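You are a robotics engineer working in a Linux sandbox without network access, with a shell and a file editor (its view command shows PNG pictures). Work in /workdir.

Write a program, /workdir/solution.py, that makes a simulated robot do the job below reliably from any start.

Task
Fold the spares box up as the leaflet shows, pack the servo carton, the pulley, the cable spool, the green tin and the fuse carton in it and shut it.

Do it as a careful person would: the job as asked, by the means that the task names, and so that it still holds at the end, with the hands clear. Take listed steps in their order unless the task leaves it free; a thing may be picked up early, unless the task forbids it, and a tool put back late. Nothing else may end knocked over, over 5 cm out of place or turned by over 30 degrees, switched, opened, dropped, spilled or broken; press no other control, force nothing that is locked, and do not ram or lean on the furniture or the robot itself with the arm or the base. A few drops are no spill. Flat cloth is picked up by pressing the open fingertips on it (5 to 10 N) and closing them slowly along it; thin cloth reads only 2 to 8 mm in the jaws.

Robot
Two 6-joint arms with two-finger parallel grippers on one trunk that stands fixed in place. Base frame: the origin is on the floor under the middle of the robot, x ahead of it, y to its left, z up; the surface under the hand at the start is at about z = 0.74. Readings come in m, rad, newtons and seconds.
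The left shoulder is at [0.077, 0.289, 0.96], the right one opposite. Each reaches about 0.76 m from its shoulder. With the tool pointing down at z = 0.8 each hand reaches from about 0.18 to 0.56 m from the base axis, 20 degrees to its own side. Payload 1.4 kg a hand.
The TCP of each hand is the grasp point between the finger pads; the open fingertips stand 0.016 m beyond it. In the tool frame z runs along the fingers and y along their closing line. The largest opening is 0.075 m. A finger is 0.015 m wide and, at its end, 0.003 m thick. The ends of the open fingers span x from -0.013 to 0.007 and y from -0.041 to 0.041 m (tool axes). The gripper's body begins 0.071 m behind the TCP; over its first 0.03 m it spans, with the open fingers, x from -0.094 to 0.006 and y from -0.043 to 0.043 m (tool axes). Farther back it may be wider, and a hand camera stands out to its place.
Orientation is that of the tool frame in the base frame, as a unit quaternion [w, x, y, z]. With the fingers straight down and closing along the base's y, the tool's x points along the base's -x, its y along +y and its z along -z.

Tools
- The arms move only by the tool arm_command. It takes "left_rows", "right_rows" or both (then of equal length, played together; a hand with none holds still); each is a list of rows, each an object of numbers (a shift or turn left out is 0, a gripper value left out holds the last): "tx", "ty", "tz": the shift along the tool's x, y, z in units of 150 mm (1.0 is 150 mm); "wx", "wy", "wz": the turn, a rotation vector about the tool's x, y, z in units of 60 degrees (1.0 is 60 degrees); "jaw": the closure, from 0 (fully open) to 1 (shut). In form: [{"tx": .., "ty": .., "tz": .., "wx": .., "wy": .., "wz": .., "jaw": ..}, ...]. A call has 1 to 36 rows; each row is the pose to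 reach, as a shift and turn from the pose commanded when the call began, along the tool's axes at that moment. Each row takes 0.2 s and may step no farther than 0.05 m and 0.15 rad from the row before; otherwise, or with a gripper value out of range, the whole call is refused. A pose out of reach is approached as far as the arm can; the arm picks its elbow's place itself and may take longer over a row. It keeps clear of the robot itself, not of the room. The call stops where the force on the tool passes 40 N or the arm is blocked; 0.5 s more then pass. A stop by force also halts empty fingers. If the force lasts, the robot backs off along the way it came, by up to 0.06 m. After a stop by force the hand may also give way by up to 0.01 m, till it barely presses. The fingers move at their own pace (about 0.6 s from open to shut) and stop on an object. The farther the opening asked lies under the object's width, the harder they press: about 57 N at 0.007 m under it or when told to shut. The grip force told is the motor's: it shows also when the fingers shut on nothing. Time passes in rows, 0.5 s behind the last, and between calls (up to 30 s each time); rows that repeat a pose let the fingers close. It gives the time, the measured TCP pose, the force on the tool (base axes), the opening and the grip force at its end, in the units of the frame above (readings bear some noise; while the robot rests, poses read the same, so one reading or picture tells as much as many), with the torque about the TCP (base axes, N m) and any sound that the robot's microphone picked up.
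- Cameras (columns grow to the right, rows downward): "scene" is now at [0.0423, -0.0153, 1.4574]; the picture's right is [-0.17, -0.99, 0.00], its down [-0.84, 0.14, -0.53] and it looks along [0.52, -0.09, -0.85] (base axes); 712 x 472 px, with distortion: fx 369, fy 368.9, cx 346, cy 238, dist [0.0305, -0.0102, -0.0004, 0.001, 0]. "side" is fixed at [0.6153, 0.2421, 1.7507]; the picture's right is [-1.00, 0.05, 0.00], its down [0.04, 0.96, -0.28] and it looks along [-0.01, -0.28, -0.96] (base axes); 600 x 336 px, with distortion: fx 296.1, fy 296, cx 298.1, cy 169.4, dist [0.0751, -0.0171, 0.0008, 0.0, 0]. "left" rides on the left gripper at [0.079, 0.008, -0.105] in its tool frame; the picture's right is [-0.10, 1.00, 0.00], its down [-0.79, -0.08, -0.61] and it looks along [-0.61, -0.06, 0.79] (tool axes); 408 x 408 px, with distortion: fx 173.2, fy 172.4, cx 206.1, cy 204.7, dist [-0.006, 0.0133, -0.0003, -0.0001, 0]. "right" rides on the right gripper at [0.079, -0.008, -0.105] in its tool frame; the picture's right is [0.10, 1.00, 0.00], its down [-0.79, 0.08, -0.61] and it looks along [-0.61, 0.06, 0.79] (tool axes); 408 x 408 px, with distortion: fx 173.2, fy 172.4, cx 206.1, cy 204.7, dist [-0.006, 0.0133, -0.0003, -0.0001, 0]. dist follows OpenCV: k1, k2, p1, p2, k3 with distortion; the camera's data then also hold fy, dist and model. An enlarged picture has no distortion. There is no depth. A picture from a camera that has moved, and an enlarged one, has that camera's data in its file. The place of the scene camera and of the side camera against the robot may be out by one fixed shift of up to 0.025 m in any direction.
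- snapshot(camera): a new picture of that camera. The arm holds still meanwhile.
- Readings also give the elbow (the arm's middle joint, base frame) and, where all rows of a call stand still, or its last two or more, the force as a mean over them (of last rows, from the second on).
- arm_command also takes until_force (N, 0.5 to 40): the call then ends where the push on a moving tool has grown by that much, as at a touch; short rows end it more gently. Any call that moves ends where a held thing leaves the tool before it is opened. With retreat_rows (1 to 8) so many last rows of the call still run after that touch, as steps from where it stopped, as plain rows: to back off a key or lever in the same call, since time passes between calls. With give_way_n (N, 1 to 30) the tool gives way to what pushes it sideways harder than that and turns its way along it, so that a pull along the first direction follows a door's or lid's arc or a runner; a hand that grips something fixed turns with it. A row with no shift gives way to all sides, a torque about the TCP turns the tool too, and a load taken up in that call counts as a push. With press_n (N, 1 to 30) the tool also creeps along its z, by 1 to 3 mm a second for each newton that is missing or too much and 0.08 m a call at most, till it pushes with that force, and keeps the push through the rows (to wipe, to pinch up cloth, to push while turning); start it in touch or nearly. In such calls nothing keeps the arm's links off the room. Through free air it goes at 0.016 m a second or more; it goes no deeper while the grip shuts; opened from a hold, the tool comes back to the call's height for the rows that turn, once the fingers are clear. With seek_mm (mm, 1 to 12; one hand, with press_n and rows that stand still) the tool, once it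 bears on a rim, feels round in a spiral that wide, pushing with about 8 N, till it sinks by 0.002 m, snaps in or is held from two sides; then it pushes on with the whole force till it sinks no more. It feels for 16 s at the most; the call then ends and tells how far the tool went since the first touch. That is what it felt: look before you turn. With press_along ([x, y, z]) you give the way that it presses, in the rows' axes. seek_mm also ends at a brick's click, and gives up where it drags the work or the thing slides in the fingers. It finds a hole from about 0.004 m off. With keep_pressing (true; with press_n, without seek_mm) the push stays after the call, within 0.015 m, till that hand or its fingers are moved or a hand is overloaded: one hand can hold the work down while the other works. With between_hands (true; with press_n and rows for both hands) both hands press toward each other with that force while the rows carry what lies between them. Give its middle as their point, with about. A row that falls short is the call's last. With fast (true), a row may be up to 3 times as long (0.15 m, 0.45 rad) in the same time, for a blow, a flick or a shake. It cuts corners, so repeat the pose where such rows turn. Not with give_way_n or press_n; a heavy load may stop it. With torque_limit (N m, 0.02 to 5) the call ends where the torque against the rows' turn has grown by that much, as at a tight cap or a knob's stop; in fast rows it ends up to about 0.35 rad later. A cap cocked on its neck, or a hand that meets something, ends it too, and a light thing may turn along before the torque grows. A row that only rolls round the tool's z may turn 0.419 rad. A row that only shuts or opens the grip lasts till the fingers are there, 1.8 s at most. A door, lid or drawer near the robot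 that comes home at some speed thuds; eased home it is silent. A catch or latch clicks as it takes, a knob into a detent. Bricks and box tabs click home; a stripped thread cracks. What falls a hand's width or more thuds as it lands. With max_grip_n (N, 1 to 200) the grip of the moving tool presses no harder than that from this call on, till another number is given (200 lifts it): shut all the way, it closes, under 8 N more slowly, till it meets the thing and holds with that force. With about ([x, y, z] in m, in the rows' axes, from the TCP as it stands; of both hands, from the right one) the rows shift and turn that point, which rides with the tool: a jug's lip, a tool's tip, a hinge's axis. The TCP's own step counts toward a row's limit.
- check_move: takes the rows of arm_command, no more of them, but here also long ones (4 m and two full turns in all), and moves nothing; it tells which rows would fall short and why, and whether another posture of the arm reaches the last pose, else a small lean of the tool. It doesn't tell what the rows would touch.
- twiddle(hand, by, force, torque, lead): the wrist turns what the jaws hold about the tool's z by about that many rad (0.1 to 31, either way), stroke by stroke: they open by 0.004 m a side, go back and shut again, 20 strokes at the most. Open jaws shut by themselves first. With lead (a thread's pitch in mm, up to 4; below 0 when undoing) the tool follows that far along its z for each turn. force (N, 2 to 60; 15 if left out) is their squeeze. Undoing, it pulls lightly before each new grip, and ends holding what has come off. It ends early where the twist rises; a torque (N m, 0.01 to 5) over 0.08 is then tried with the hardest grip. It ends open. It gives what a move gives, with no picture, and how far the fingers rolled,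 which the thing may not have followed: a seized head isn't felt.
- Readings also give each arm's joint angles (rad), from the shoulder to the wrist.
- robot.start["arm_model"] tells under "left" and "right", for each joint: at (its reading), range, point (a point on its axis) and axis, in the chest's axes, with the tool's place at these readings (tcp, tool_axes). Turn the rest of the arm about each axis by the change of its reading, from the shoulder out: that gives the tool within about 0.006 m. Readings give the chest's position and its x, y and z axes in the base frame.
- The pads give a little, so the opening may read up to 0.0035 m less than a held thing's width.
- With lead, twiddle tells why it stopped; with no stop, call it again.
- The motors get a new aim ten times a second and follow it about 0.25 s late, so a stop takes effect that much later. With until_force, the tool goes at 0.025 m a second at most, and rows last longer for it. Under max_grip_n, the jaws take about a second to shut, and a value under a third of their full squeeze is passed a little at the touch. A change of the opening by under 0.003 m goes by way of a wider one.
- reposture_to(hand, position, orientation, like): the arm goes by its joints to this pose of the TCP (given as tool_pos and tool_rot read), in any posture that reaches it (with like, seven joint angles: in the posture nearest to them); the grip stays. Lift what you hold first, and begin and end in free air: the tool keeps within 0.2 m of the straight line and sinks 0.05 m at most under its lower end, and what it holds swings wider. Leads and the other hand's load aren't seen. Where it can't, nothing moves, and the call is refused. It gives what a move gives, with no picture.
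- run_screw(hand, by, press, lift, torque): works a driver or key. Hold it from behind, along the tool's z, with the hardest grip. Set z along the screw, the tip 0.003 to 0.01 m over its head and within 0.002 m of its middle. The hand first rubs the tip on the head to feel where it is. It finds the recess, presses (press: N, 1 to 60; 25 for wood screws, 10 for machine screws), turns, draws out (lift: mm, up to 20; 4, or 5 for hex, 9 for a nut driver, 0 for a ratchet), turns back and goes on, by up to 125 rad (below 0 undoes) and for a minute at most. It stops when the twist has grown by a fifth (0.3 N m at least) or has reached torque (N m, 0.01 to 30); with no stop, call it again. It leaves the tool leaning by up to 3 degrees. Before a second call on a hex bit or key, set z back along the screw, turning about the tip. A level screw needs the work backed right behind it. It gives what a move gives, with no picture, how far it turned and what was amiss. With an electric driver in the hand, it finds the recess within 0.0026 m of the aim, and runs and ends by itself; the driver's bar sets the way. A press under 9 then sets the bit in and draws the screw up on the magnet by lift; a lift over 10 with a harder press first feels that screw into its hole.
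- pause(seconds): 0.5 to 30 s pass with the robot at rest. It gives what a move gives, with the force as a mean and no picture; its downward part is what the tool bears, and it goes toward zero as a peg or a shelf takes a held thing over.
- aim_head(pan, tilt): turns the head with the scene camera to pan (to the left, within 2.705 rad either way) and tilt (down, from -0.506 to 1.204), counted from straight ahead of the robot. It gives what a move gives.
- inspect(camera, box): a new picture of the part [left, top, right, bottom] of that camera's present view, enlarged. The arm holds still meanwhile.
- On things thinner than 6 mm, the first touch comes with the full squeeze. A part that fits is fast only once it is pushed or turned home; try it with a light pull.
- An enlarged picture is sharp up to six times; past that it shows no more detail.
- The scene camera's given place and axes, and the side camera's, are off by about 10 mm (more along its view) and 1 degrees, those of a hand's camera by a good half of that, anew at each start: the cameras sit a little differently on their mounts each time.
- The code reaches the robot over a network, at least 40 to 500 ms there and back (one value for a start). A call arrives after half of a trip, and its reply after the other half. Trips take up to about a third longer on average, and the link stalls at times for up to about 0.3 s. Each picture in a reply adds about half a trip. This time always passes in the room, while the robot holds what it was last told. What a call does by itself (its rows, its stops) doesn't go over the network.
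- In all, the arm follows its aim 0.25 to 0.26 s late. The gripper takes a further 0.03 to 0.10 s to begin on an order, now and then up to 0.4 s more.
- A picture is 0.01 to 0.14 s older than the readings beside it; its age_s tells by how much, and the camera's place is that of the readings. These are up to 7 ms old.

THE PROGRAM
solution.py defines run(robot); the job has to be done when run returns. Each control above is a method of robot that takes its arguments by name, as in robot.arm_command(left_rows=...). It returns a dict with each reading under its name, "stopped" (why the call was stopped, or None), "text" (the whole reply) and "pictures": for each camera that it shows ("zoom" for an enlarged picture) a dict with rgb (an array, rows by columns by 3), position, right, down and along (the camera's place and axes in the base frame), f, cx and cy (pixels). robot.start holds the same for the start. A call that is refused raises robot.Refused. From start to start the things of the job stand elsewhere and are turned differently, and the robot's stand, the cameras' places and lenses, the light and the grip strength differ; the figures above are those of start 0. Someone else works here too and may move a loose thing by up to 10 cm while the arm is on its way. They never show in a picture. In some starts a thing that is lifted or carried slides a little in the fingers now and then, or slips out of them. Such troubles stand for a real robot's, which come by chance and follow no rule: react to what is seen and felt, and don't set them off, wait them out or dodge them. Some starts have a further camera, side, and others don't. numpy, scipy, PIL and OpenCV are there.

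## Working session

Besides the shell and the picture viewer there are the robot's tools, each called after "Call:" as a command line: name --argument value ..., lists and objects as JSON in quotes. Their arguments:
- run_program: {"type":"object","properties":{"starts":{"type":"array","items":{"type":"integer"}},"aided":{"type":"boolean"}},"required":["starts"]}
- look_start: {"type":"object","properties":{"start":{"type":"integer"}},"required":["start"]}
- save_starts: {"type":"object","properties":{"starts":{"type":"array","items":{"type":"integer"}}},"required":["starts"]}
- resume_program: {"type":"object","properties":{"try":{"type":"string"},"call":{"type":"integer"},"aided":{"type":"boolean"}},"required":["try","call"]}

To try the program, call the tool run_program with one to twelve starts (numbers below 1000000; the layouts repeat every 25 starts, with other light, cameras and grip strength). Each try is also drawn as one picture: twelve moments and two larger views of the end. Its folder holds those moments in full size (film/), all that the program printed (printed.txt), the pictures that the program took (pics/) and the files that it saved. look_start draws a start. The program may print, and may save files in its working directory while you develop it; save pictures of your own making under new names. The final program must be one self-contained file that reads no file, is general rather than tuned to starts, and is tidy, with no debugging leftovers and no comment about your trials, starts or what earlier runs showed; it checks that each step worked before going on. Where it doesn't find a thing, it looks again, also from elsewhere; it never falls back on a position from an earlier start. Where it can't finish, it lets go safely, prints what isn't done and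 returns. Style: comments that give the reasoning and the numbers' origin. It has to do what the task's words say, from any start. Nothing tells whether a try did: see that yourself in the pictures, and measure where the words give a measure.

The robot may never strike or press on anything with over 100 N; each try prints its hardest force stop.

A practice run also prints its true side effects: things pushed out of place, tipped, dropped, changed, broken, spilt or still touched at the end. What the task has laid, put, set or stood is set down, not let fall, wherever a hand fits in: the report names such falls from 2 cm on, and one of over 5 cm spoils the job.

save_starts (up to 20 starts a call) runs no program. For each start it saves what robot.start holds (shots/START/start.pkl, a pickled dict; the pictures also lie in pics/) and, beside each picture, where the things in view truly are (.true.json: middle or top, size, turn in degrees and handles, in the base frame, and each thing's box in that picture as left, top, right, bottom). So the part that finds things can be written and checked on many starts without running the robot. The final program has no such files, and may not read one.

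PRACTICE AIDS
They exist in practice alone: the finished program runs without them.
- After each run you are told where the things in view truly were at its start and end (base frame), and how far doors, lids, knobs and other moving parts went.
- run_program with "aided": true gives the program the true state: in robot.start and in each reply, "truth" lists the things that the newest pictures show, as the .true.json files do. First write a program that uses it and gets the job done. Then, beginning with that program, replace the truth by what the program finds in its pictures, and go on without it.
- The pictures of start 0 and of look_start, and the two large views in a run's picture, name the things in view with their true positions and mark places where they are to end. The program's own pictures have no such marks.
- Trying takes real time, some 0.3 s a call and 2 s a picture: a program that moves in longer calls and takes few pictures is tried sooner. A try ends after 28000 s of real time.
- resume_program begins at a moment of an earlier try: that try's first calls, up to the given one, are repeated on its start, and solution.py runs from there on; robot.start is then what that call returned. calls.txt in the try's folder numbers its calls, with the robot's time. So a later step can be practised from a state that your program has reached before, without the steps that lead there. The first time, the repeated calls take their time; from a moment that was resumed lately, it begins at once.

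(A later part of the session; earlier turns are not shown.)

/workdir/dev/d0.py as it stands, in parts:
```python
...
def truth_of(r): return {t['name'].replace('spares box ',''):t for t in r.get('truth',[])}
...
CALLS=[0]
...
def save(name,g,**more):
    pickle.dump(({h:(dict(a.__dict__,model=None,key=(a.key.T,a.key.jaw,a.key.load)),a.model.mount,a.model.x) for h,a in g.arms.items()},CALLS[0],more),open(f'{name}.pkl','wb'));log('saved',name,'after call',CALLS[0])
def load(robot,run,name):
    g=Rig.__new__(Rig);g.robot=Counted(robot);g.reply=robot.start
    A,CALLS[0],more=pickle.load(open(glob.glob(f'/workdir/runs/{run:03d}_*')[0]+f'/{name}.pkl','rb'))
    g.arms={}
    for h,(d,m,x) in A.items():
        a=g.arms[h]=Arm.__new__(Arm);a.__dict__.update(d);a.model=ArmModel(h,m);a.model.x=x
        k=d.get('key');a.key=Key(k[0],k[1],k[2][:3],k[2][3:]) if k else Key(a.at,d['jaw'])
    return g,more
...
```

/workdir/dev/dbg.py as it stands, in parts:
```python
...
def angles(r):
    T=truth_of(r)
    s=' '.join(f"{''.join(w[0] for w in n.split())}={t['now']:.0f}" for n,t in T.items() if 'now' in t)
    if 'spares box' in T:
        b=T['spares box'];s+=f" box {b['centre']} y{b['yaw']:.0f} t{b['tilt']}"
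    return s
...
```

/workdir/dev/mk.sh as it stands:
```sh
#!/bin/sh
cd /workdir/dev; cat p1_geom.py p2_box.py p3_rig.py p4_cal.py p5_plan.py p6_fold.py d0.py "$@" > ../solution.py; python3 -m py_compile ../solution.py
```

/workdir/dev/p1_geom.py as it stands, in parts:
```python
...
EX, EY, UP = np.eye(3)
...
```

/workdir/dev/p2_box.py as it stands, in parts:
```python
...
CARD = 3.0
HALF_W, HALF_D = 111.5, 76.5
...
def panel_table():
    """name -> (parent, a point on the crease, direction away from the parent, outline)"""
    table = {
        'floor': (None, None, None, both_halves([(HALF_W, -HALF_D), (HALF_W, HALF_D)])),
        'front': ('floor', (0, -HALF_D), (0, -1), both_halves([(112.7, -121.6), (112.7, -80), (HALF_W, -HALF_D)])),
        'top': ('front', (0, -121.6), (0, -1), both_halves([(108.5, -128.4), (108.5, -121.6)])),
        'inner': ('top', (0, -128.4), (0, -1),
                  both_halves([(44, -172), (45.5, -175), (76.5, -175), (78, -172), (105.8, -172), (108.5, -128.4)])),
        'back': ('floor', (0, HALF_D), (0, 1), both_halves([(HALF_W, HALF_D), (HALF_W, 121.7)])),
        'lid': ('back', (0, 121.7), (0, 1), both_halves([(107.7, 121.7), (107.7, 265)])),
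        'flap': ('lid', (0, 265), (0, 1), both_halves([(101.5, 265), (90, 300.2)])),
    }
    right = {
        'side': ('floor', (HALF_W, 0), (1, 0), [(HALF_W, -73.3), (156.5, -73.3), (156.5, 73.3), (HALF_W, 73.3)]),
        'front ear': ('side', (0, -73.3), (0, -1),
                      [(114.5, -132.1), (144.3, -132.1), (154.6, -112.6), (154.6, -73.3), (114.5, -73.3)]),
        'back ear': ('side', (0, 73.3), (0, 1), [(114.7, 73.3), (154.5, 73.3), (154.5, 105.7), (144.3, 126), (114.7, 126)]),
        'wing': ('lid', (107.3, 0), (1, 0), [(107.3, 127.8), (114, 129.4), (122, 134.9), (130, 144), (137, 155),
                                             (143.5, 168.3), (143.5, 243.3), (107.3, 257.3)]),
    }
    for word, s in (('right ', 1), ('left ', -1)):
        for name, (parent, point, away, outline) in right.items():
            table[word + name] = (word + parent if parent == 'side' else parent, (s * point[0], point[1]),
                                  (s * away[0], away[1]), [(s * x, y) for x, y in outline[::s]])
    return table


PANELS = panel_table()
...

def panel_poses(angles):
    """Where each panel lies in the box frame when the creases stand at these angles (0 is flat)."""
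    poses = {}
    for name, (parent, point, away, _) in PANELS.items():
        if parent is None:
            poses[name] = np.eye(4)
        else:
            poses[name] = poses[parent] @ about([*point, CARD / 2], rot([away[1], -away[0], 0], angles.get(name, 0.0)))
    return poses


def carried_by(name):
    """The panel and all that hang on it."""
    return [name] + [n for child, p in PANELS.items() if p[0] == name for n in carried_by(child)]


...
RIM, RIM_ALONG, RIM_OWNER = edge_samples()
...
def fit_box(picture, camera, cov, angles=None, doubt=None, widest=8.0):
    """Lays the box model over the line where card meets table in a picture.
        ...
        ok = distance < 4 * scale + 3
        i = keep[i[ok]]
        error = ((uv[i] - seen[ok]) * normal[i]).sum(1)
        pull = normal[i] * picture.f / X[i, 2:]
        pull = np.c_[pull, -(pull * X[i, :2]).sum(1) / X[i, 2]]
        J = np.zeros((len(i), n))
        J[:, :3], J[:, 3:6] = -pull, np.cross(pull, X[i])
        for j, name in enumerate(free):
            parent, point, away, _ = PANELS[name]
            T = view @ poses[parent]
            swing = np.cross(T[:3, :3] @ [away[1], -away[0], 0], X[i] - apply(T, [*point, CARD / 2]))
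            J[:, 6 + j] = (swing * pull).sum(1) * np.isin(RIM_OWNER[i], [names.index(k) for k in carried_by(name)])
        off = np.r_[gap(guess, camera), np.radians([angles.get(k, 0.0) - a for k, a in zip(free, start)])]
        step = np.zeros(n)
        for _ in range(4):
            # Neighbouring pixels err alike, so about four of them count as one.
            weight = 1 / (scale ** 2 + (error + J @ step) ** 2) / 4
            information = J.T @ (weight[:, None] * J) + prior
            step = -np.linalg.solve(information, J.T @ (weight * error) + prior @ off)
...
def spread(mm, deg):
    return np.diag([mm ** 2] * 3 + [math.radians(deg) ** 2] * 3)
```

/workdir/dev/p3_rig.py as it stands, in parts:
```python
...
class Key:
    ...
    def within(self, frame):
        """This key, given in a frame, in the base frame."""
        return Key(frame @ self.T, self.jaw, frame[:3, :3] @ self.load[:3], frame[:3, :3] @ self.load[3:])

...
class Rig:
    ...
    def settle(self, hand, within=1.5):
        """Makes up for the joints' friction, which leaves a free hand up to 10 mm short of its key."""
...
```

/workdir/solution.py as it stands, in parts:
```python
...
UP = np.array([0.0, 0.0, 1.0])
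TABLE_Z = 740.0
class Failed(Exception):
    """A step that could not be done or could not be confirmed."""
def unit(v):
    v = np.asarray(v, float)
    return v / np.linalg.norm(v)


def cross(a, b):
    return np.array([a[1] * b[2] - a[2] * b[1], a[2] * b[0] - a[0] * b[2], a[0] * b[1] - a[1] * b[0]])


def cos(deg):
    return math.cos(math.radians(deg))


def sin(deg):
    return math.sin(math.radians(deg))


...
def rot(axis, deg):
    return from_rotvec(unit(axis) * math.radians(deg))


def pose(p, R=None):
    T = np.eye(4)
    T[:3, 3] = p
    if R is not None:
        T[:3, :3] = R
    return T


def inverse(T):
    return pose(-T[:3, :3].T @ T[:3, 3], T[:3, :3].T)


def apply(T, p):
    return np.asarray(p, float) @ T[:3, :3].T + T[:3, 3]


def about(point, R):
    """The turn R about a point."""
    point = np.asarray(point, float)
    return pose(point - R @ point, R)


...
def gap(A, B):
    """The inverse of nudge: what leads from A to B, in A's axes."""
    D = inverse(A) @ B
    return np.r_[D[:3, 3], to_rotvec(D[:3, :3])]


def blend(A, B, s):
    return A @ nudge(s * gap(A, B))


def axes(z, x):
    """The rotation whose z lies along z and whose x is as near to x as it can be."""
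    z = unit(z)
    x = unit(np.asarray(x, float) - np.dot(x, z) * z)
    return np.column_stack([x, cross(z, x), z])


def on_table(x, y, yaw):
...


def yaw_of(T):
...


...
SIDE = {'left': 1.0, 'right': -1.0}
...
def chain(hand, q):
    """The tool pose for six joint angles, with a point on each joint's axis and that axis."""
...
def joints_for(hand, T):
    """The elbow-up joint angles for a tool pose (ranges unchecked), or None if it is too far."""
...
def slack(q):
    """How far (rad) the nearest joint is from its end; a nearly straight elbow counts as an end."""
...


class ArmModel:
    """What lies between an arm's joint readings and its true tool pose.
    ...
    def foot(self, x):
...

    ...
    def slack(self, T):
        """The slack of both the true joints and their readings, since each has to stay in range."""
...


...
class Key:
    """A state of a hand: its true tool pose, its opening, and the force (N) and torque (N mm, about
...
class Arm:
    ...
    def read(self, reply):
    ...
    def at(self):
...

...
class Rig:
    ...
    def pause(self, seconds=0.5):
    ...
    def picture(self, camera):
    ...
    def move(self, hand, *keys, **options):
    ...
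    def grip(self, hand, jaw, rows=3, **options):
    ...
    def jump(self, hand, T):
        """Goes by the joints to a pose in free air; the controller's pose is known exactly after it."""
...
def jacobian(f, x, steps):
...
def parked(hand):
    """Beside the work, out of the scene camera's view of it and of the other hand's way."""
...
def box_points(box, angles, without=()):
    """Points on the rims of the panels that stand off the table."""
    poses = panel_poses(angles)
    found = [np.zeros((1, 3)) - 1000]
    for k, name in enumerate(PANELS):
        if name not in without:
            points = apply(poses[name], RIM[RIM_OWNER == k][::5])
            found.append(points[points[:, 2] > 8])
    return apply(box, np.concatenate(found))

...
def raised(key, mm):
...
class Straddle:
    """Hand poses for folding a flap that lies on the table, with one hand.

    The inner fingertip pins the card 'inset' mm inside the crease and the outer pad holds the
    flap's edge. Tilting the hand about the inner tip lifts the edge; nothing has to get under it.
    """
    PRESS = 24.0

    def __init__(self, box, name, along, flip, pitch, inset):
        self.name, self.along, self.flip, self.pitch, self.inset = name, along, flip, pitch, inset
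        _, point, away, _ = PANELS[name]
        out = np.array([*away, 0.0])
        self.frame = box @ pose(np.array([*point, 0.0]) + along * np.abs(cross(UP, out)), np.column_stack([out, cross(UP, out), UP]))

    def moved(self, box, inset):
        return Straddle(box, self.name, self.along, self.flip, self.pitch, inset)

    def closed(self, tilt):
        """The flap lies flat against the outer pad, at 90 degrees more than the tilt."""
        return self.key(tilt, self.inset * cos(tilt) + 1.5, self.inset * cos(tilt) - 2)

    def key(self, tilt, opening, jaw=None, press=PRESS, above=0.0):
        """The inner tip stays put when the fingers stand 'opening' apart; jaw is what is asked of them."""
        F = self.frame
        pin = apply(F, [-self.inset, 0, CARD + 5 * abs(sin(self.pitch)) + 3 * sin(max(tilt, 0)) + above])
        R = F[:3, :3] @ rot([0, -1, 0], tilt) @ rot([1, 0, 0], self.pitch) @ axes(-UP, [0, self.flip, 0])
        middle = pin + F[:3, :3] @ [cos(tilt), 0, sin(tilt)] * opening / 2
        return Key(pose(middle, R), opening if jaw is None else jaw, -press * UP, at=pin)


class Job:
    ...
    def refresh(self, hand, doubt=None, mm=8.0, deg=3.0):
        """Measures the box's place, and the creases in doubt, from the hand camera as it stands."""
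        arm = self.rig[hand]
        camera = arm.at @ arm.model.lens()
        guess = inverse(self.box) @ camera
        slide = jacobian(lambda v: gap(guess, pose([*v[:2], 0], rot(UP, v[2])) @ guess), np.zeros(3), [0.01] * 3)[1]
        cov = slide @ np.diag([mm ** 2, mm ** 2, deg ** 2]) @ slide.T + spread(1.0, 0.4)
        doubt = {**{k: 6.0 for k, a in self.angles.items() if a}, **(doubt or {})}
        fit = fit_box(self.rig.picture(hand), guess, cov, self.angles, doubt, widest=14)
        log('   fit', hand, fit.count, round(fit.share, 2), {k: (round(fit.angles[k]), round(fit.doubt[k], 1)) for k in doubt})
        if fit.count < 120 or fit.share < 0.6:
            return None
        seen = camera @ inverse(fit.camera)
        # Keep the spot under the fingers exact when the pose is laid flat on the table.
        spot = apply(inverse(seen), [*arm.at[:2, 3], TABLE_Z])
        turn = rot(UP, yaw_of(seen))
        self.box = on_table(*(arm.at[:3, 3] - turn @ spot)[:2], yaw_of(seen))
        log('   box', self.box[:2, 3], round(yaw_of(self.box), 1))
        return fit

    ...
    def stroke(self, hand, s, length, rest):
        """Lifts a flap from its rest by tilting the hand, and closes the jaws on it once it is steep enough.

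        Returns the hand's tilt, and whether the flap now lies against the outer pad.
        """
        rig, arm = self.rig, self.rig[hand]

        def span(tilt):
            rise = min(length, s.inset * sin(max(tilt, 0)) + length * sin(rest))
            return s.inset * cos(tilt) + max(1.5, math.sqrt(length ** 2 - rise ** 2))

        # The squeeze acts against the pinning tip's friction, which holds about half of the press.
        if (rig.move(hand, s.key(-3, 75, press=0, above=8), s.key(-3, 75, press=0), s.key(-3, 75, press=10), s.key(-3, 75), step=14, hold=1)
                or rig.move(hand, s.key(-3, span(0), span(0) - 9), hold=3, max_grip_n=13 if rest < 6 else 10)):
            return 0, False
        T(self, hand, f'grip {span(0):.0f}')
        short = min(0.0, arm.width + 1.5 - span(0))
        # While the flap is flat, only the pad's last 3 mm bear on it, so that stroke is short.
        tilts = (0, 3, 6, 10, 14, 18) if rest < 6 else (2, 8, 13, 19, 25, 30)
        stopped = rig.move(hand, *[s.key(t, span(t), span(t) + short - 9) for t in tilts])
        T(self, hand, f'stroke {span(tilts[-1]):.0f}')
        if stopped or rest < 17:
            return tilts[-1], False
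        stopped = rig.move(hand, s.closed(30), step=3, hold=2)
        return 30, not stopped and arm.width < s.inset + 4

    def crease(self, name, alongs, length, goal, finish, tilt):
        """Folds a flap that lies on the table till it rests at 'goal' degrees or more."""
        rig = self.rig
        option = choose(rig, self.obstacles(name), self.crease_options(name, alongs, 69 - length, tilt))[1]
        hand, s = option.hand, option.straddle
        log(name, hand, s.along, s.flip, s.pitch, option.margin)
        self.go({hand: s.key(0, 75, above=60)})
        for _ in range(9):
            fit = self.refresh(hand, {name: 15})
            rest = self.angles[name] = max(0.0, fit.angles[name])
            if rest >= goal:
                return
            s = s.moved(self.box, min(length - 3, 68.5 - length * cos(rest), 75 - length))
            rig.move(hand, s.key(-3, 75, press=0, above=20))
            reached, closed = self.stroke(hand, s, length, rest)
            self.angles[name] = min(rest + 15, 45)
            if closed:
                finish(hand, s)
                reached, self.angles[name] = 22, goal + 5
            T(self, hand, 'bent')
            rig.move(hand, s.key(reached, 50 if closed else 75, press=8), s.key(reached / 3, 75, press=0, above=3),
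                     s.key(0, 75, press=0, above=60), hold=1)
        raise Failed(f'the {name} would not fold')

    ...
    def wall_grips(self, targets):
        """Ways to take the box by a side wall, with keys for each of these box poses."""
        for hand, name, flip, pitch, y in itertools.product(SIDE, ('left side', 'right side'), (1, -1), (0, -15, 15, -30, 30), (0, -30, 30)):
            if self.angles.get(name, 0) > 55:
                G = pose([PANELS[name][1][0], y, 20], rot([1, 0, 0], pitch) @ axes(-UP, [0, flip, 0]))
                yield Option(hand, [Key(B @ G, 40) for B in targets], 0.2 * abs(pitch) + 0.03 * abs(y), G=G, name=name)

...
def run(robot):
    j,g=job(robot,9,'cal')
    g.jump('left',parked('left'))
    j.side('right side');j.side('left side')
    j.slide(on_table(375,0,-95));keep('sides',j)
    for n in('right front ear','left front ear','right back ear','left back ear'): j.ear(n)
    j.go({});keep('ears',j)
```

```bash
cd /workdir/dev; cat > p5_plan.py <<'E'

# ---------------------------------------------------------------- room to move
# The hand as balls (x, y, z, radius) in the tool's frame, measured on pictures of it. A finger is a
# wedge, 68 mm long and 98 mm wide at its root; y counts from its pad.

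FINGER_BALLS = np.array([[-10, 6, -38, 14], [-5, 14, -70, 14], [-32, 12, -62, 17], [-58, 14, -72, 16], [-84, 14, -76, 16]], float)
BODY_BALLS = np.array([[-16, 24, -92, 24], [-16, -24, -92, 24], [-76, 24, -92, 24], [-76, -24, -92, 24], [-46, 0, -132, 32],
                       [-46, 0, -182, 36], [15, 0, -135, 9], [50, 0, -135, 9], [85, 0, -132, 20]], float)
HAND_BALLS = np.concatenate([FINGER_BALLS, FINGER_BALLS * [1, -1, 1, 1], BODY_BALLS])
OPENS = np.repeat([0.5, -0.5, 0.0], [5, 5, 9])
RADII = np.r_[HAND_BALLS[:, 3], 36, 36, [46] * 5]
# The shut fingers' two outer faces over their first 40 mm.
NOSE = np.array([[5 - part * (10 + 0.85 * d), s * (3 + 0.3 * d), -d] for d in np.arange(0, 41, 2.0)
                 for part in (0, 0.33, 0.67, 1) for s in (1, -1)])
# The robot's shoulder plate and its trunk, as lowest and highest corners.
BODY = np.array([[[-100.0, -410, 820], [165, 410, 895]], [[-100.0, -120, 0], [110, 120, 1500]]])
# Room (mm) that is all a move could wish for, and the least that it may have.
AMPLE, TIGHT = 25.0, 6.0


def hand_balls(T, jaw):
    local = HAND_BALLS[:, :3] + np.asarray(jaw)[..., None, None] * OPENS[:, None] * EY
    return local @ np.swapaxes(T[..., :3, :3], -1, -2) + T[..., None, :3, 3]


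def arm_balls(hand, q, jaw):
    """The middles of the balls of hand, wrist motor and forearm; RADII go with them."""
    T, p, a = chain(hand, q)
    motor = p[..., 4:5, :] + SIDE[hand] * a[..., 4:5, :] * [[45], [78]]
    forearm = p[..., 3:4, :] + (p[..., 2:3, :] - p[..., 3:4, :]) * np.linspace(0, 1, 5)[:, None]
    return np.concatenate([hand_balls(T, jaw), motor, forearm], -2)


def between(a, b):
    """The least gap between each arm in a and any arm in b (arrays of arm_balls)."""
    b = b.reshape(-1, len(RADII), 3)
    gaps = cdist(a.reshape(-1, 3), b.reshape(-1, 3)) - np.tile(RADII, len(b))
    return (gaps.min(1).reshape(a.shape[:-1]) - RADII).min(-1)


def box_points(angles, without=(), frame=np.eye(4)):
    """A search tree of points on the panels that stand off the table."""
    poses = panel_poses(angles)
    found = [np.zeros((1, 3)) - 1000]
    for k, name in enumerate(PANELS):
        if name not in without:
            rim = RIM[RIM_OWNER == k][::5]
            points = apply(frame @ poses[name], np.concatenate([rim.mean(0) + (rim - rim.mean(0)) * s for s in (1, 0.7, 0.35)]))
            found.append(points[points[:, 2] > 8])
    return cKDTree(np.concatenate(found))


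class Room:
    """What stands around the work."""

    def distance(self, points):
        return np.full(points.shape[:-1], 500.0)

    def margin(self, balls):
        """The room that an arm has; the balls stand about 8 mm proud of the parts that they cover."""
        gaps = np.minimum(balls[..., 2] - TABLE_Z, self.distance(balls)) + 8
        for low, high in BODY:
            gaps = np.minimum(gaps, np.linalg.norm(balls - np.clip(balls, low, high), axis=-1))
        return (gaps - RADII).min(-1)


class Way:
    """One way to do a move: its keys in the box frame, a cost for being unusual, and the caller's details."""

    def __init__(self, keys, cost=0.0, **details):
        self.keys, self.cost = keys, cost
        self.__dict__.update(details)


class Ways:
    """The ways to do one move that keep the hand clear of the box's own walls, cheapest first."""

    def __init__(self, ways, walls):
        ways = sorted(ways, key=lambda way: way.cost)
        T = np.array([[key.T for key in way.keys] for way in ways])
        jaw = np.array([[key.jaw for key in way.keys] for way in ways], float)
        balls = hand_balls(T, jaw)
        clear = (np.minimum(walls.query(balls)[0], balls[..., 2]) + 8 - HAND_BALLS[:, 3]).min((1, 2))
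        keep = np.nonzero(clear >= TIGHT)[0]
        self.ways, self.T, self.jaw = [ways[i] for i in keep], T[keep], jaw[keep]
        self.clear, self.cost = np.minimum(clear[keep], AMPLE), np.array([way.cost for way in self.ways])

    def margins(self, model, room, boxes):
        """The least room of each way at each box pose; 0.01 rad of joint range counts as 1.5 mm."""
        q = model.joints_for(np.asarray(boxes)[:, None, None] @ self.T)
        margin = np.minimum(150 * model.slack(q).min(-1), self.clear)
        b, w = np.nonzero(margin >= TIGHT)
        margin[b, w] = np.minimum(margin[b, w], room.margin(arm_balls(model.hand, q[b, w], self.jaw[w])).min(-1, initial=AMPLE))
        return margin

    def balls(self, model, box, which):
        return arm_balls(model.hand, model.joints_for(box @ self.T[which]), self.jaw[which])


def other(hand):
    return 'right' if hand == 'left' else 'left'


class Choice:
    def __init__(self, score, hand, way, hold=None):
        self.score, self.hand, self.way, self.hold = score, hand, way, hold


def choose(rig, room, box, ways, holds=None, avoid=()):
    """The best hand and way at this box pose, with a hold for the other hand if the move needs one.

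    The score is the least room less the costs. Returns None if nothing leaves TIGHT.
    """
    best = None
    for hand, arm in rig.arms.items():
        margin = ways.margins(arm.model, room, [box])[0]
        order = [i for i in np.argsort(ways.cost - margin, kind='stable') if margin[i] >= TIGHT and (hand, ways.ways[i]) not in avoid]
        if holds is not None and order:
            model = rig[other(hand)].model
            held = holds.margins(model, room, [box])[0]
            free = np.nonzero(held >= TIGHT)[0]
            free = free[np.argsort((holds.cost - held)[free], kind='stable')[:150]]
            if not len(free):
                continue
            holding = holds.balls(model, box, free)
        for i in order[:12]:
            score, hold = margin[i] - ways.cost[i], None
            if best and score <= best.score:
                break
            if holds is not None:
                # The controller itself keeps the arms about 8 mm further apart than the balls do.
                both = np.minimum(np.minimum(held[free], margin[i]), between(holding, ways.balls(arm.model, box, i)).min(-1) - 8)
                scores = np.where(both >= TIGHT, both - ways.cost[i] - holds.cost[free], -np.inf)
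                score, hold = scores.max(), holds.ways[free[scores.argmax()]]
            if score > (best.score if best else -np.inf):
                best = Choice(score, hand, ways.ways[i], hold)
    return best


def route(rig, room, hand, goal, jaw, walls=None, load=0.0):
    """Tool poses that take a hand to a goal through free air, straight in its joints or by one detour.

    walls(points) gives the distance to the box; load is the radius of a thing in the fingers.
    """
    arm, partner = rig[hand], rig[other(hand)]
    a, b = arm.model.joints_for(arm.key.T), arm.model.joints_for(goal)
    standing = arm_balls(partner.hand, partner.model.joints_for(partner.at), partner.width)

    def margin(q):
        balls, tip = arm_balls(hand, q, jaw), chain(hand, q)[0][..., :3, 3]
        room_left = np.minimum(np.minimum(room.margin(balls), between(balls, standing) - 8), 150 * arm.model.slack(q) + 10)
        tip_room = np.minimum(tip[..., 2] - TABLE_Z, room.distance(tip))
        if walls is not None:
            room_left = np.minimum(room_left, (walls(balls) + 8 - RADII).min(-1))
            tip_room = np.minimum(tip_room, walls(tip))
        return np.minimum(room_left, tip_room - load - jaw / 4 - 5)

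    # Near its ends a route need have no more room than the ends themselves.
    s = np.linspace(0, 1, 13)[1:, None]
    ends = margin(np.array([a, b]))
    wanted = np.minimum(AMPLE, np.minimum(ends[0] - 2 + 3 * np.arange(24), ends[1] - 2 + 3 * np.arange(24)[::-1]))
    rng, best = np.random.default_rng(0), None
    for count, width in ((1, 0.0), (60, 0.12), (150, 0.3), (400, 0.55)):
        part = rng.uniform(0.1, 0.9, (count, 1)) if width else np.array([[0.5]])
        via = a + part * (b - a) + rng.normal(size=(count, 6)) * width * [1, 1, 1, 1, 1, 2]
        q = np.concatenate([a + s * (via - a)[:, None], via[:, None] + s * (b - via)[:, None]], 1)
        lack = np.maximum(wanted - margin(q), 0).max(1)
        length = np.linalg.norm(via - a, axis=1) + np.linalg.norm(b - via, axis=1)
        i = np.argmin(lack + length)
        if best is None or lack[i] < best[0]:
            best = lack[i], q[i]
        if best[0] < 1:
            break
    if best[0] > AMPLE - TIGHT:
        raise Failed(f'the {hand} hand has no clear way to {np.round(goal[:3, 3])}')
    steps = int(np.clip(np.abs(np.diff(best[1], axis=0)).max(1).sum() / 0.26, 1, 12))
    return list(arm.model.foot(arm.model.x) @ chain(hand, best[1][np.linspace(-1, 23, 2 * steps + 1)[1:].round().astype(int)])[0])


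def travel(rig, room, hand, key, walls=None, load=0.0):
    arm = rig[hand]
    arm.trim = np.zeros(6)
    jaw = arm.key.jaw if key.jaw is None else key.jaw
    for _ in range(2):
        if not rig.move(hand, *[Key(T, jaw) for T in route(rig, room, hand, key.T, max(jaw, arm.width), walls, load)],
                        step=40.0, turn=7.5, hold=1):
            if arm.adrift:
                rig.jump(hand, key.T)
            return
    raise Failed(f'the {hand} hand met something on its way')
E
cat > p6_fold.py <<'E'

# ---------------------------------------------------------------- ways to fold
# A crease keeps half of a brief bend, and 0.6 of it once it has been held for SET seconds.
SET = 12.0
COMPASS = [np.array([cos(a), sin(a), 0.0]) for a in range(0, 360, 45)]


def leant(direction, deg):
    """The turn that leans an upright hand this far towards a level direction."""
    return rot(cross(UP, direction), deg)


def leans(*degrees):
    return [(0, EX)] + [(deg, direction) for deg in degrees for direction in COMPASS]


class Straddle:
    """Hand poses for folding a flap that lies on the table, with one hand.

    The inner fingertip pins the card 'inset' mm inside the crease and the outer pad holds the
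    flap's edge. Tilting the hand about the inner tip lifts the edge; nothing has to get under it.
    """
    PRESS = 23.0

    def __init__(self, name, along, flip, pitch, inset, box=np.eye(4)):
        self.name, self.along, self.flip, self.pitch, self.inset = name, along, flip, pitch, inset
        _, point, away, _ = PANELS[name]
        out = np.array([*away, 0.0])
        self.frame = box @ pose(np.array([*point, 0.0]) + along * np.abs(cross(UP, out)), np.column_stack([out, cross(UP, out), UP]))

    def moved(self, inset, box):
        return Straddle(self.name, self.along, self.flip, self.pitch, inset, box)

    def closed(self, tilt):
        """The flap lies flat against the outer pad, at 90 degrees more than the tilt."""
        return self.key(tilt, self.inset * cos(tilt) + 1.5, self.inset * cos(tilt) - 2)

    def key(self, tilt, opening, jaw=None, press=PRESS, above=0.0):
        """The inner tip stays put when the fingers stand 'opening' apart; jaw is what is asked of them."""
        F = self.frame
        pin = apply(F, [-self.inset, 0, CARD + 5 * abs(sin(self.pitch)) + 3 * sin(max(tilt, 0)) + above])
        R = F[:3, :3] @ rot(-EY, tilt) @ rot(EX, self.pitch) @ axes(-UP, [0, self.flip, 0])
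        middle = pin + F[:3, :3] @ [cos(tilt), 0, sin(tilt)] * opening / 2
        return Key(pose(middle, R), opening if jaw is None else jaw, -press * UP, at=pin)


def straddles(name, alongs, inset, tilt):
    for (k, along), flip, pitch in itertools.product(enumerate(alongs), (1, -1), (0, -10, 10, -20, 20)):
        s = Straddle(name, along, flip, pitch, inset)
        yield Way([s.key(0, 75, above=70), s.key(-3, 75), s.key(30, 60), s.key(tilt, 20)], 0.4 * abs(pitch) + k, straddle=s)


def pins(spots):
    """Ways to hold the card down with shut fingers at one of these spots."""
    for (k, spot), (deg, direction) in itertools.product(enumerate(spots), leans(18, 32, 44)):
        for roll in (0, 50, -50) if deg else range(0, 360, 45):
            R = leant(direction, deg) @ axes(-UP, rot(UP, roll) @ direction)
            key = Key(pose([*spot, CARD + 5 * sin(deg)], R), 0, -18 * UP)
            yield Way([key.raised(80), key], 0.06 * deg + 0.3 * k)


def ear_keys(name, rest, lean, rolls, steps):
    """Shut fingers push an ear round its crease; the side wall rests at 'rest' degrees.

    The push lands 34 mm from the crease and 16 mm under the ear's top edge. Also returns how
    steeply the fingers overhang the ear at worst: that presses it on to the card below.
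    """
    side, (_, y), (_, away), _ = PANELS[name]
    across = PANELS[side][2][0]
    keys, overhang = [], 0.0
    for part in np.linspace(0, 1, steps + 1):
        angle, roll = -22 + part * (EAR_BEND + 22), rolls[0] + part * (rolls[1] - rolls[0])
        R = lean @ axes(-UP, [across * sin(roll), -away * cos(roll), 0])
        # The push stands the side upright as it goes.
        E = panel_poses({side: np.interp(angle, [0, 60], [rest, 85]), name: angle})[name]
        push, nose = unit(E[:3, 2] * [1, 1, 0]), NOSE @ R.T
        lead = (nose[nose[:, 2] <= 16] @ push).max()
        overhang = max(overhang, (lead - (nose[:8] @ push).max()) / 16)
        spot = apply(E, [across * (HALF_W + 27), y + away * 34, CARD / 2])
        keys.append(Key(pose(spot - push * (lead + CARD / 2), R), 0, push * max(angle, 0) / EAR_BEND))
    return keys, overhang


EAR_BEND = 138.0


def ear_pushes(name, rest):
    wall = box_points({PANELS[name][0]: 85}, [n for n in PANELS if n != PANELS[name][0]])
    for (deg, direction), first, turn in itertools.product(leans(14, 28), range(-180, 31, 30), (0, 45, 90, 135)):
        lean, rolls = leant(direction, deg), (first, first + turn)
        if rolls[1] > -70:
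            keys, overhang = ear_keys(name, rest, lean, rolls, 4)
            if overhang < 0.48 and wall.query(np.concatenate([apply(key.T, NOSE) for key in keys]))[0].min() > 6:
                yield Way([keys[0].raised(60), *keys, keys[2].raised(60)], 0.15 * deg + 0.02 * turn + 8 * overhang, lean=lean, rolls=rolls)


# The way (y, z) of the fingertip that rolls the front wall over, with the force (y, z) that it
# needs there. It follows from the three creases bending under a push on the inner wall.
ROLL_OVER = [(-168, 17, 0, 0), (-150, 22, 1.5, 0), (-127, 40, 2, 0), (-102, 60, 2.5, 0), (-76, 67, 3, -1), (-53, 62, 2, -3),
             (-50, 53, 0, -4), (-51, 40, -2, -4), (-58, 30, -4, -2), (-66, 24, -5, 0)]


def roll_over_keys(x, flip, lean, pitch):
    keys = []
    for k, (y, z, fy, fz) in enumerate(ROLL_OVER):
        R = rot(EX, np.interp(k, [5, 8], [lean, 0])) @ rot(EY, pitch) @ axes(-UP, [flip, 0, 0])
        jaw = np.interp(k, [6, 9], [48, 22])
        tip = np.array([x, y, z])
        keys.append(Key(pose(tip - R[:, 1] * np.sign(R[1, 1]) * (jaw / 2 + 1.5), R), jaw, [0, fy, fz], at=tip))
    return keys + [Key(pose([x, -73.1, 20], R), 9)]


def roll_overs():
    for x, flip, lean, pitch in itertools.product((0, -35, 35, -65, 65), (1, -1), (10, 0, 20), (0, -12, 12, -24, 24)):
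        keys = roll_over_keys(x, flip, lean, pitch)
        yield Way([keys[0].raised(60), keys[0], keys[4], keys[-1], keys[-1].raised(70)],
                  0.03 * abs(x) + 0.15 * abs(lean - 10) + 0.2 * abs(pitch), shape=(x, flip, lean, pitch))


def tipped(deg):
    """The tray tipped up about the back wall's crease."""
    return about([0, HALF_D, CARD / 2], rot(EX, -deg))


def wall_grips(names, pitches, ys=(0, -30, 30)):
    for name, flip, pitch, y in itertools.product(names, (1, -1), pitches, ys):
        yield pose([PANELS[name][1][0], y, 20], rot(EX, pitch) @ axes(-UP, [0, flip, 0])), pitch, y


# ---------------------------------------------------------------- the job

class Job:
    def __init__(self, rig, box, room):
        self.rig, self.box, self.room = rig, box, room
        self.angles, self.tip = {}, 0.0

    def walls(self, *without):
        return box_points(self.angles, without, tipped(self.tip))

    def go(self, hand, key, load=0.0):
        walls, back = self.walls(), inverse(self.box)
        travel(self.rig, self.room, hand, key, lambda points: walls.query(apply(back, points))[0], load)

    def park(self, *hands):
        for hand in hands or SIDE:
            if np.abs(gap(self.rig[hand].key.T, parked(hand))[:3]).max() > 10:
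                self.go(hand, Key(parked(hand)))

    def refresh(self, hand, doubt=None, mm=8.0, deg=3.0):
        """Measures the box's place, and the creases in doubt, from the hand camera as it stands."""
        arm = self.rig[hand]
        camera, tip = arm.camera, tipped(self.tip)
        guess = inverse(self.box) @ camera
        slide = jacobian(lambda v: gap(guess, pose([*v[:2], 0], rot(UP, v[2])) @ guess), np.zeros(3), [0.01] * 3)[1]
        cov = slide @ np.diag([mm ** 2, mm ** 2, deg ** 2]) @ slide.T + spread(1.0, 0.4)
        doubt = {**{k: 6.0 for k, a in self.angles.items() if a}, **(doubt or {})}
        fit = fit_box(self.rig.picture(hand), guess, cov, self.angles, doubt, widest=14, upturned=self.tip > 0)
        log('   fit', hand, fit.count, round(fit.share, 2), *[f"{''.join(w[0] for w in k.split())}{fit.angles[k]:.0f}({fit.doubt[k]:.0f})" for k in doubt if fit.doubt[k] < 0.8 * doubt[k]])
        if fit.count < 120 or fit.share < 0.6:
            return None
        seen = camera @ inverse(fit.camera)
        # Keep the spot under the fingers exact when the pose is laid flat on the table.
        spot = apply(inverse(seen), [*arm.at[:2, 3], TABLE_Z])
        turn = rot(UP, yaw_of(seen))
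        self.box = on_table(*(arm.at[:3, 3] - turn @ spot)[:2], yaw_of(seen))
        log('   box', self.box[:2, 3], round(yaw_of(self.box), 1))
        return fit

    def prepare(self, ways, holds=None):
        choice = choose(self.rig, self.room, self.box, ways, holds)
        if choice is None:
            raise Failed('no way')
        log('choice', choice.hand, round(choice.score, 1), choice.way.cost, choice.hold and choice.hold.cost)
        return choice

    def begin(self, choice):
        """Brings the hand over its work, with the other one parked or holding the box."""
        hand, helper = choice.hand, other(choice.hand)
        if choice.hold is None:
            self.park(helper)
        else:
            self.park(hand)
            self.go(helper, choice.hold.keys[0].within(self.box))
            key = choice.hold.keys[1].within(self.box)
            self.rig.move(helper, key.raised(8), key.raised(0), key, step=14, hold=1)
        self.go(hand, choice.way.keys[0].within(self.box))

    def let_go(self, choice):
        helper = other(choice.hand)
        key = self.rig[helper].key
        self.rig.move(helper, key.raised(0), key.raised(80))

    def stroke(self, hand, s, length, rest):
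        """Lifts a flap from its rest by tilting the hand. Returns the hand's tilt, or None if it was stopped."""
        rig, arm = self.rig, self.rig[hand]

        def span(tilt):
            rise = min(length, s.inset * sin(max(tilt, 0)) + length * sin(rest))
            return s.inset * cos(tilt) + max(1.5, math.sqrt(length ** 2 - rise ** 2))

        # The squeeze acts against the pinning tip's friction, which holds about half of the press.
        if (rig.move(hand, s.key(-3, 75, press=0, above=8), s.key(-3, 75, press=0), s.key(-3, 75, press=10), s.key(-3, 75), step=14, hold=1)
                or rig.move(hand, s.key(-3, span(0), span(0) - 9), hold=3, max_grip_n=13 if rest < 6 else 10)):
            return None
        short = min(0.0, arm.width + 1.5 - span(0))
        # While the flap is flat, only the pad's last 3 mm bear on it, so that stroke is short.
        tilts = (0, 3, 6, 10, 14, 18) if rest < 6 else (2, 8, 13, 19, 25, 30)
        stopped = rig.move(hand, *[s.key(t, span(t), span(t) + short - 9) for t in tilts])
        T(self, hand, f'stroke {span(tilts[-1]):.0f}')
        return None if stopped else tilts[-1]

    def crease(self, name, ways, length, goal, finish=None):
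        """Folds a flap that lies on the table till it rests at 'goal' degrees or more."""
        rig, choice = self.rig, self.prepare(ways)
        hand, s = choice.hand, choice.way.straddle
        log(name, s.along, s.flip, s.pitch)
        self.begin(choice)
        for _ in range(9):
            fit = self.refresh(hand, {name: 15})
            rest = self.angles[name] = max(0.0, fit.angles[name])
            if rest >= goal:
                return
            s = s.moved(min(length - 3, 68.5 - length * cos(rest), 75 - length), self.box)
            rig.move(hand, s.key(-3, 75, press=0, above=20))
            tilt = self.stroke(hand, s, length, rest) or 0
            self.angles[name] = min(rest + 15, 45)
            # Under about 25 degrees of rest, closing the jaws only drags the box along.
            if finish and tilt and rest > 22 and not rig.move(hand, s.closed(30), step=3, hold=2) and rig[hand].width < s.inset + 4:
                finish(hand, s)
                T(self, hand, 'bent')
                self.angles[name] = goal + 5
                rig.move(hand, s.key(22, 50, press=8))
            else:
                rig.move(hand, s.key(tilt, 75, press=8))
            rig.move(hand, s.key(tilt / 3, 75, press=0, above=3), s.key(0, 75, press=0, above=70), hold=1)
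        raise Failed(f'the {name} would not fold')

    def side(self, name):
        def finish(hand, s):
            self.rig.move(hand, *[s.closed(t) for t in (38, 44, 49)], hold=1)
            self.rig.pause(SET)

        self.crease(name, Ways(straddles(name, (0,), 24, 49), self.walls(name)), 45, 72, finish)

    def ear(self, name):
        rig, side = self.rig, PANELS[name][0]
        across, away = PANELS[side][2][0], PANELS[name][2][1]
        spots = [(-across * x, -away * y) for x, y in ((40, 30), (0, 30), (40, -10), (70, 10), (-40, 40), (70, -30))]
        spots += [(x, y) for x in (-60, 0, 60) for y in (-110, 110, 170)]
        choice = self.prepare(Ways(ear_pushes(name, self.angles[side]), self.walls(name)), Ways(pins(spots), self.walls()))
        hand = choice.hand
        log(name, choice.way.rolls)
        self.begin(choice)
        self.refresh(hand)
        keys = [key.within(self.box) for key in ear_keys(name, self.angles[side], choice.way.lean, choice.way.rolls, 10)[0]]
        rig.move(hand, *keys, hold=1)
        T(self, hand, 'bent')
        rig.settle(hand)
        rig.pause(SET)
        peek(rig, hand)
        T(self, hand, 'held')
        rig.move(hand, *[key.raised(0) for key in keys[-2:4:-1]], keys[5].raised(60), hold=1)
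        self.angles[name] = 80
        self.refresh(hand, {name: 15})
        T(self, hand, 'left')
        self.let_go(choice)

    def front(self):
        rig = self.rig
        self.crease('top', Ways(straddles('top', (0, -25, 25, -92, 92), 19, 30), self.walls()), 50.4, 24)
        spots = [(x, y) for y in (35, 15, 50) for x in (0, -40, 40, -75, 75)]
        choice = self.prepare(Ways(roll_overs(), self.walls('top', 'inner', 'left front ear', 'right front ear')), Ways(pins(spots), self.walls()))
        hand = choice.hand
        log('roll', choice.way.shape)
        self.begin(choice)
        self.refresh(hand)
        keep('roll', self, choice=(hand, choice.way.shape))
        self.roll(hand, choice.way.shape)
        self.let_go(choice)

    def roll(self, hand, shape):
        rig = self.rig
        keys = [key.within(self.box) for key in roll_over_keys(*shape)]
        for k, key in enumerate(keys):
            rig.move(hand, key, step=8, hold=1, max_grip_n=200)
            peek(rig, hand)
            T(self, hand, f'key {k}')
        rig.grip(hand, 0, 5)
        peek(rig, hand)
        T(self, hand, 'pinched')
        rig.grip(hand, 30, 3)
        rig.move(hand, rig[hand].key.raised(70), hold=1)
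        self.angles.update({'front': 90, 'top': 90, 'inner': 90, 'left side': 90, 'right side': 90, 'left front ear': 90, 'right front ear': 90})
        self.refresh(hand)
        T(self, hand, 'left')

    def slide(self, target):
        rig = self.rig
        names = [name for name in ('left side', 'right side') if self.angles.get(name, 0) > 55]
        moves = [inverse(self.box) @ blend(self.box, target, s) for s in (0, 0.5, 1)]
        ways = [Way([Key(G, 40).raised(70), *[Key(M @ G, 40) for M in moves], Key(moves[-1] @ G, 40).raised(70)],
                    0.2 * abs(pitch) + 0.03 * abs(y), G=G) for G, pitch, y in wall_grips(names, (0, -15, 15, -30, 30))]
        choice = self.prepare(Ways(ways, box_points({})))
        hand, G = choice.hand, choice.way.G
        self.begin(choice)
        self.refresh(hand)
        rig.move(hand, Key(self.box @ G, 40))
        rig.grip(hand, 0, 5, max_grip_n=40)
        rig.move(hand, Key(target @ G, 0), step=10, turn=3, hold=1)
        self.box = target
        rig.grip(hand, 40, 3)
        rig.move(hand, Key(target @ G).raised(70), hold=1)
        self.refresh(hand)
        T(self, hand, 'slid')
E
python3 - <<'E'
s=open('p2_box.py').read()
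s=s.replace('''def panel_poses(angles):
    """Where each panel lies in the box frame when the creases stand at these angles (0 is flat)."""
    poses = {}
    for name, (parent, point, away, _) in PANELS.items():
        if parent is None:
            poses[name] = np.eye(4)
''','''def tipped(deg):
    """The floor's pose when it is tipped up about the back wall's crease."""
    return about([0, HALF_D, CARD / 2], rot(EX, -deg))


def panel_poses(angles):
    """Where each panel lies in the box frame when the creases stand at these angles (0 is flat).

    The angle 'floor' tips the floor up while the back wall stays as it is.
    """
    poses = {}
    for name, (parent, point, away, _) in PANELS.items():
        if parent is None:
            poses[name] = tipped(angles.get(name, 0.0))
        elif name == 'back':
            poses[name] = tipped(-angles.get(name, 0.0))
''')
s=s.replace("'floor': (None, None, None, both","'floor': (None, (0, HALF_D), (0, -1), both")
s=s.replace("""    return [name] + [n for child, p in PANELS.items() if p[0] == name for n in carried_by(child)]""",
"""    return [name] + [n for child, p in PANELS.items() if p[0] == name and child != 'back' for n in carried_by(child)]""")
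s=s.replace("T = view @ poses[parent]\n","T = view @ poses[name]\n").replace("            parent, point, away, _ = PANELS[name]\n            T = view","            _, point, away, _ = PANELS[name]\n            T = view")
open('p2_box.py','w').write(s)
s=open('p6_fold.py').read()
s=s.replace('''def tipped(deg):
    """The tray tipped up about the back wall's crease."""
    return about([0, HALF_D, CARD / 2], rot(EX, -deg))


''','')
s=s.replace("self.angles, self.tip = {}, 0.0","self.angles = {}").replace("box_points(self.angles, without, tipped(self.tip))","box_points(self.angles, without)")
s=s.replace("camera, tip = arm.camera, tipped(self.tip)","camera = arm.camera").replace(", upturned=self.tip > 0","")
open('p6_fold.py','w').write(s)
s=open('p5_plan.py').read()
s=s.replace("def box_points(angles, without=(), frame=np.eye(4)):","def box_points(angles, without=()):").replace("apply(frame @ poses[name]","apply(poses[name]")
open('p5_plan.py','w').write(s)
s=open('d0.py').read()
s=s[:s.index('KD=[]')]
s=s.replace("a.model=ArmModel(h,m);a.model.x=x","a.model=ArmModel(h,m);a.model.x=x;a.adrift=d.get('adrift',False)")
open('d0.py','w').write(s)
E
cat > e3.py <<'E'

def peek(g,h):
    r=g.robot.inspect(camera=h,box=[90,90,330,310])
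    if 'truth' in r: g.reply=dict(g.reply,truth=r['truth'])
LAST={}
def changes(r):
    T=truth_of(r);o=[]
    for n,t in T.items():
        if 'now' in t and abs(t['now']-LAST.get(n,0))>=2: LAST[n]=t['now'];o.append(f"{''.join(w[0] for w in n.split())}={t['now']:.0f}")
    if 'spares box' in T:
        b=T['spares box'];v=np.r_[np.array(b['centre'])*1000,b['yaw'],b['tilt']]
        if np.abs(v-LAST.get('box',0)).max()>=2: LAST['box']=v;o.append('box '+ints(v))
    return ' '.join(o)
def ints(v): return '('+' '.join(f'{x:.0f}' for x in v)+')'
def T(j,h,tag):
    g=j.rig;a=g[h];I=inverse(j.box)
    log(CALLS[0],tag,'t%.0f'%g.reply['time_s'],'at'+ints(apply(I,a.at[:3,3])),'lag'+ints(I[:3,:3]@(a.key.T-a.at)[:3,3]),'%.0fd'%np.degrees(np.linalg.norm(gap(a.at,a.key.T)[3:])),'w%.1f'%a.width,'F'+ints(I[:3,:3]@a.force),changes(g.reply),(g.reply['stopped'] or '')[:70])
def keep(name,j,**m): save(name,j.rig,B=j.box,angles=j.angles,**m)
def job(robot,run,name):
    g,m=load(robot,run,name);j=Job(g,m['B'],Room());j.angles=m.get('angles',{});j.more=m;return j,g
E
cat > lg.sh <<'E'
#!/bin/sh
d=$(ls -d /workdir/runs/* | tail -1); cat $d/log.txt | grep -v '^   box' | sed 's/  */ /g' | cut -c1-${1:-190}
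E
cat > e2.py <<'E'
def run(robot):
    j,g=job(robot,25,'sides')
    j.slide(on_table(420,0,-95))
    for n in('right front ear','left front ear','right back ear','left back ear'): j.ear(n)
    keep('ears',j)
    j.front()
    j.park();keep('front',j)
E
./mk.sh e3.py e2.py
cat > t7.py <<'E'
exec(open('/workdir/solution.py').read())
import time
log=print
class R: start={};Refused=Exception
j,g=job(R,25,'sides')
print(j.angles)
for B in (on_table(385,0,-95),on_table(420,0,-95),on_table(350,-170,-135),on_table(400,-190,-90)):
  j.box=B;j.angles={'right side':79,'left side':79}
  for name in('right front ear','left front ear','right back ear','left back ear'):
    t0=time.time();side=PANELS[name][0];across, away = PANELS[side][2][0], PANELS[name][2][1]
    spots = [(-across * x, -away * y) for x, y in ((40, 30), (0, 30), (40, -10), (70, 10), (-40, 40), (70, -30))]+[(x, y) for x in (-60, 0, 60) for y in (-110, 110, 170)]
    W,H=Ways(ear_pushes(name, 79), j.walls(name)), Ways(pins(spots), j.walls());t1=time.time()
    c=choose(g,j.room,B,W,H);print(name,len(W.ways),len(H.ways),c and (c.hand,round(c.score,1),c.way.rolls,round(c.way.cost,1),c.hold.cost),round(t1-t0,1),round(time.time()-t1,1));j.angles[name]=80
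  c=choose(g,j.room,B,Ways(straddles('top', (0, -25, 25, -92, 92), 19, 30), j.walls()));print('top',c and (c.hand,c.score,c.way.cost))
  spots = [(x, y) for y in (35, 15, 50) for x in (0, -40, 40, -75, 75)]
  c=choose(g,j.room,B,Ways(roll_overs(), j.walls('top', 'inner', 'left front ear', 'right front ear')), Ways(pins(spots), j.walls()));print('roll',c and (c.hand,c.score,c.way.shape,c.hold.cost))
E
python3 t7.py
```

```text
{'right side': 78.10128488098019, 'left side': 79.41647520122068}
right front ear 111 1175 ('right', np.float64(9.9), (30, 30), np.float64(5.8), 0.8999999999999999) 3.3 0.1
left front ear 110 1152 None 3.3 0.1
right back ear 110 1136 ('right', np.float64(21.7), (-30, -30), np.float64(2.4), 0.8999999999999999) 3.0 0.1
left back ear 111 1123 ('left', np.float64(19.4), (-60, -15), np.float64(3.0), 2.52) 3.3 0.2
top ('right', np.float64(-2.229989742863097), 10.0)
roll None
right front ear 111 1175 ('right', np.float64(15.3), (30, 30), np.float64(5.8), 0.6) 2.7 0.2
left front ear 110 1152 None 3.3 0.2
right back ear 110 1136 ('right', np.float64(19.2), (0, 0), np.float64(5.7), 0.0) 3.4 0.3
left back ear 111 1123 ('left', np.float64(18.7), (0, 0), np.float64(5.2), 1.08) 3.0 0.2
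top ('left', np.float64(16.49946286897375), 5.0)
roll ('left', np.float64(-1.5465756595839242), (-65, -1, 0, -24), 1.08)
right front ear 111 1175 None 3.2 0.0
left front ear 110 1152 None 3.7 0.2
right back ear 110 1136 ('right', np.float64(21.5), (-30, -30), np.float64(2.4), 1.08) 3.3 0.1
left back ear 111 1123 ('right', np.float64(17.3), (-120, 15), np.float64(4.0), 3.7199999999999998) 3.4 0.2
top ('right', np.float64(11.847660169314103), 1.0)
roll ('left', np.float64(15.49330629486051), (-65, 1, 0, -12), 0.0)
right front ear 111 1175 None 3.7 0.0
left front ear 110 1152 ('left', np.float64(2.5), (30, 30), np.float64(5.8), 0.8999999999999999) 3.5 0.3
right back ear 110 1136 ('right', np.float64(19.8), (-30, 15), np.float64(3.3), 1.92) 3.2 0.3
left back ear 111 1123 None 3.0 0.2
top ('right', np.float64(21.92972463529094), 0.0)
roll None
```

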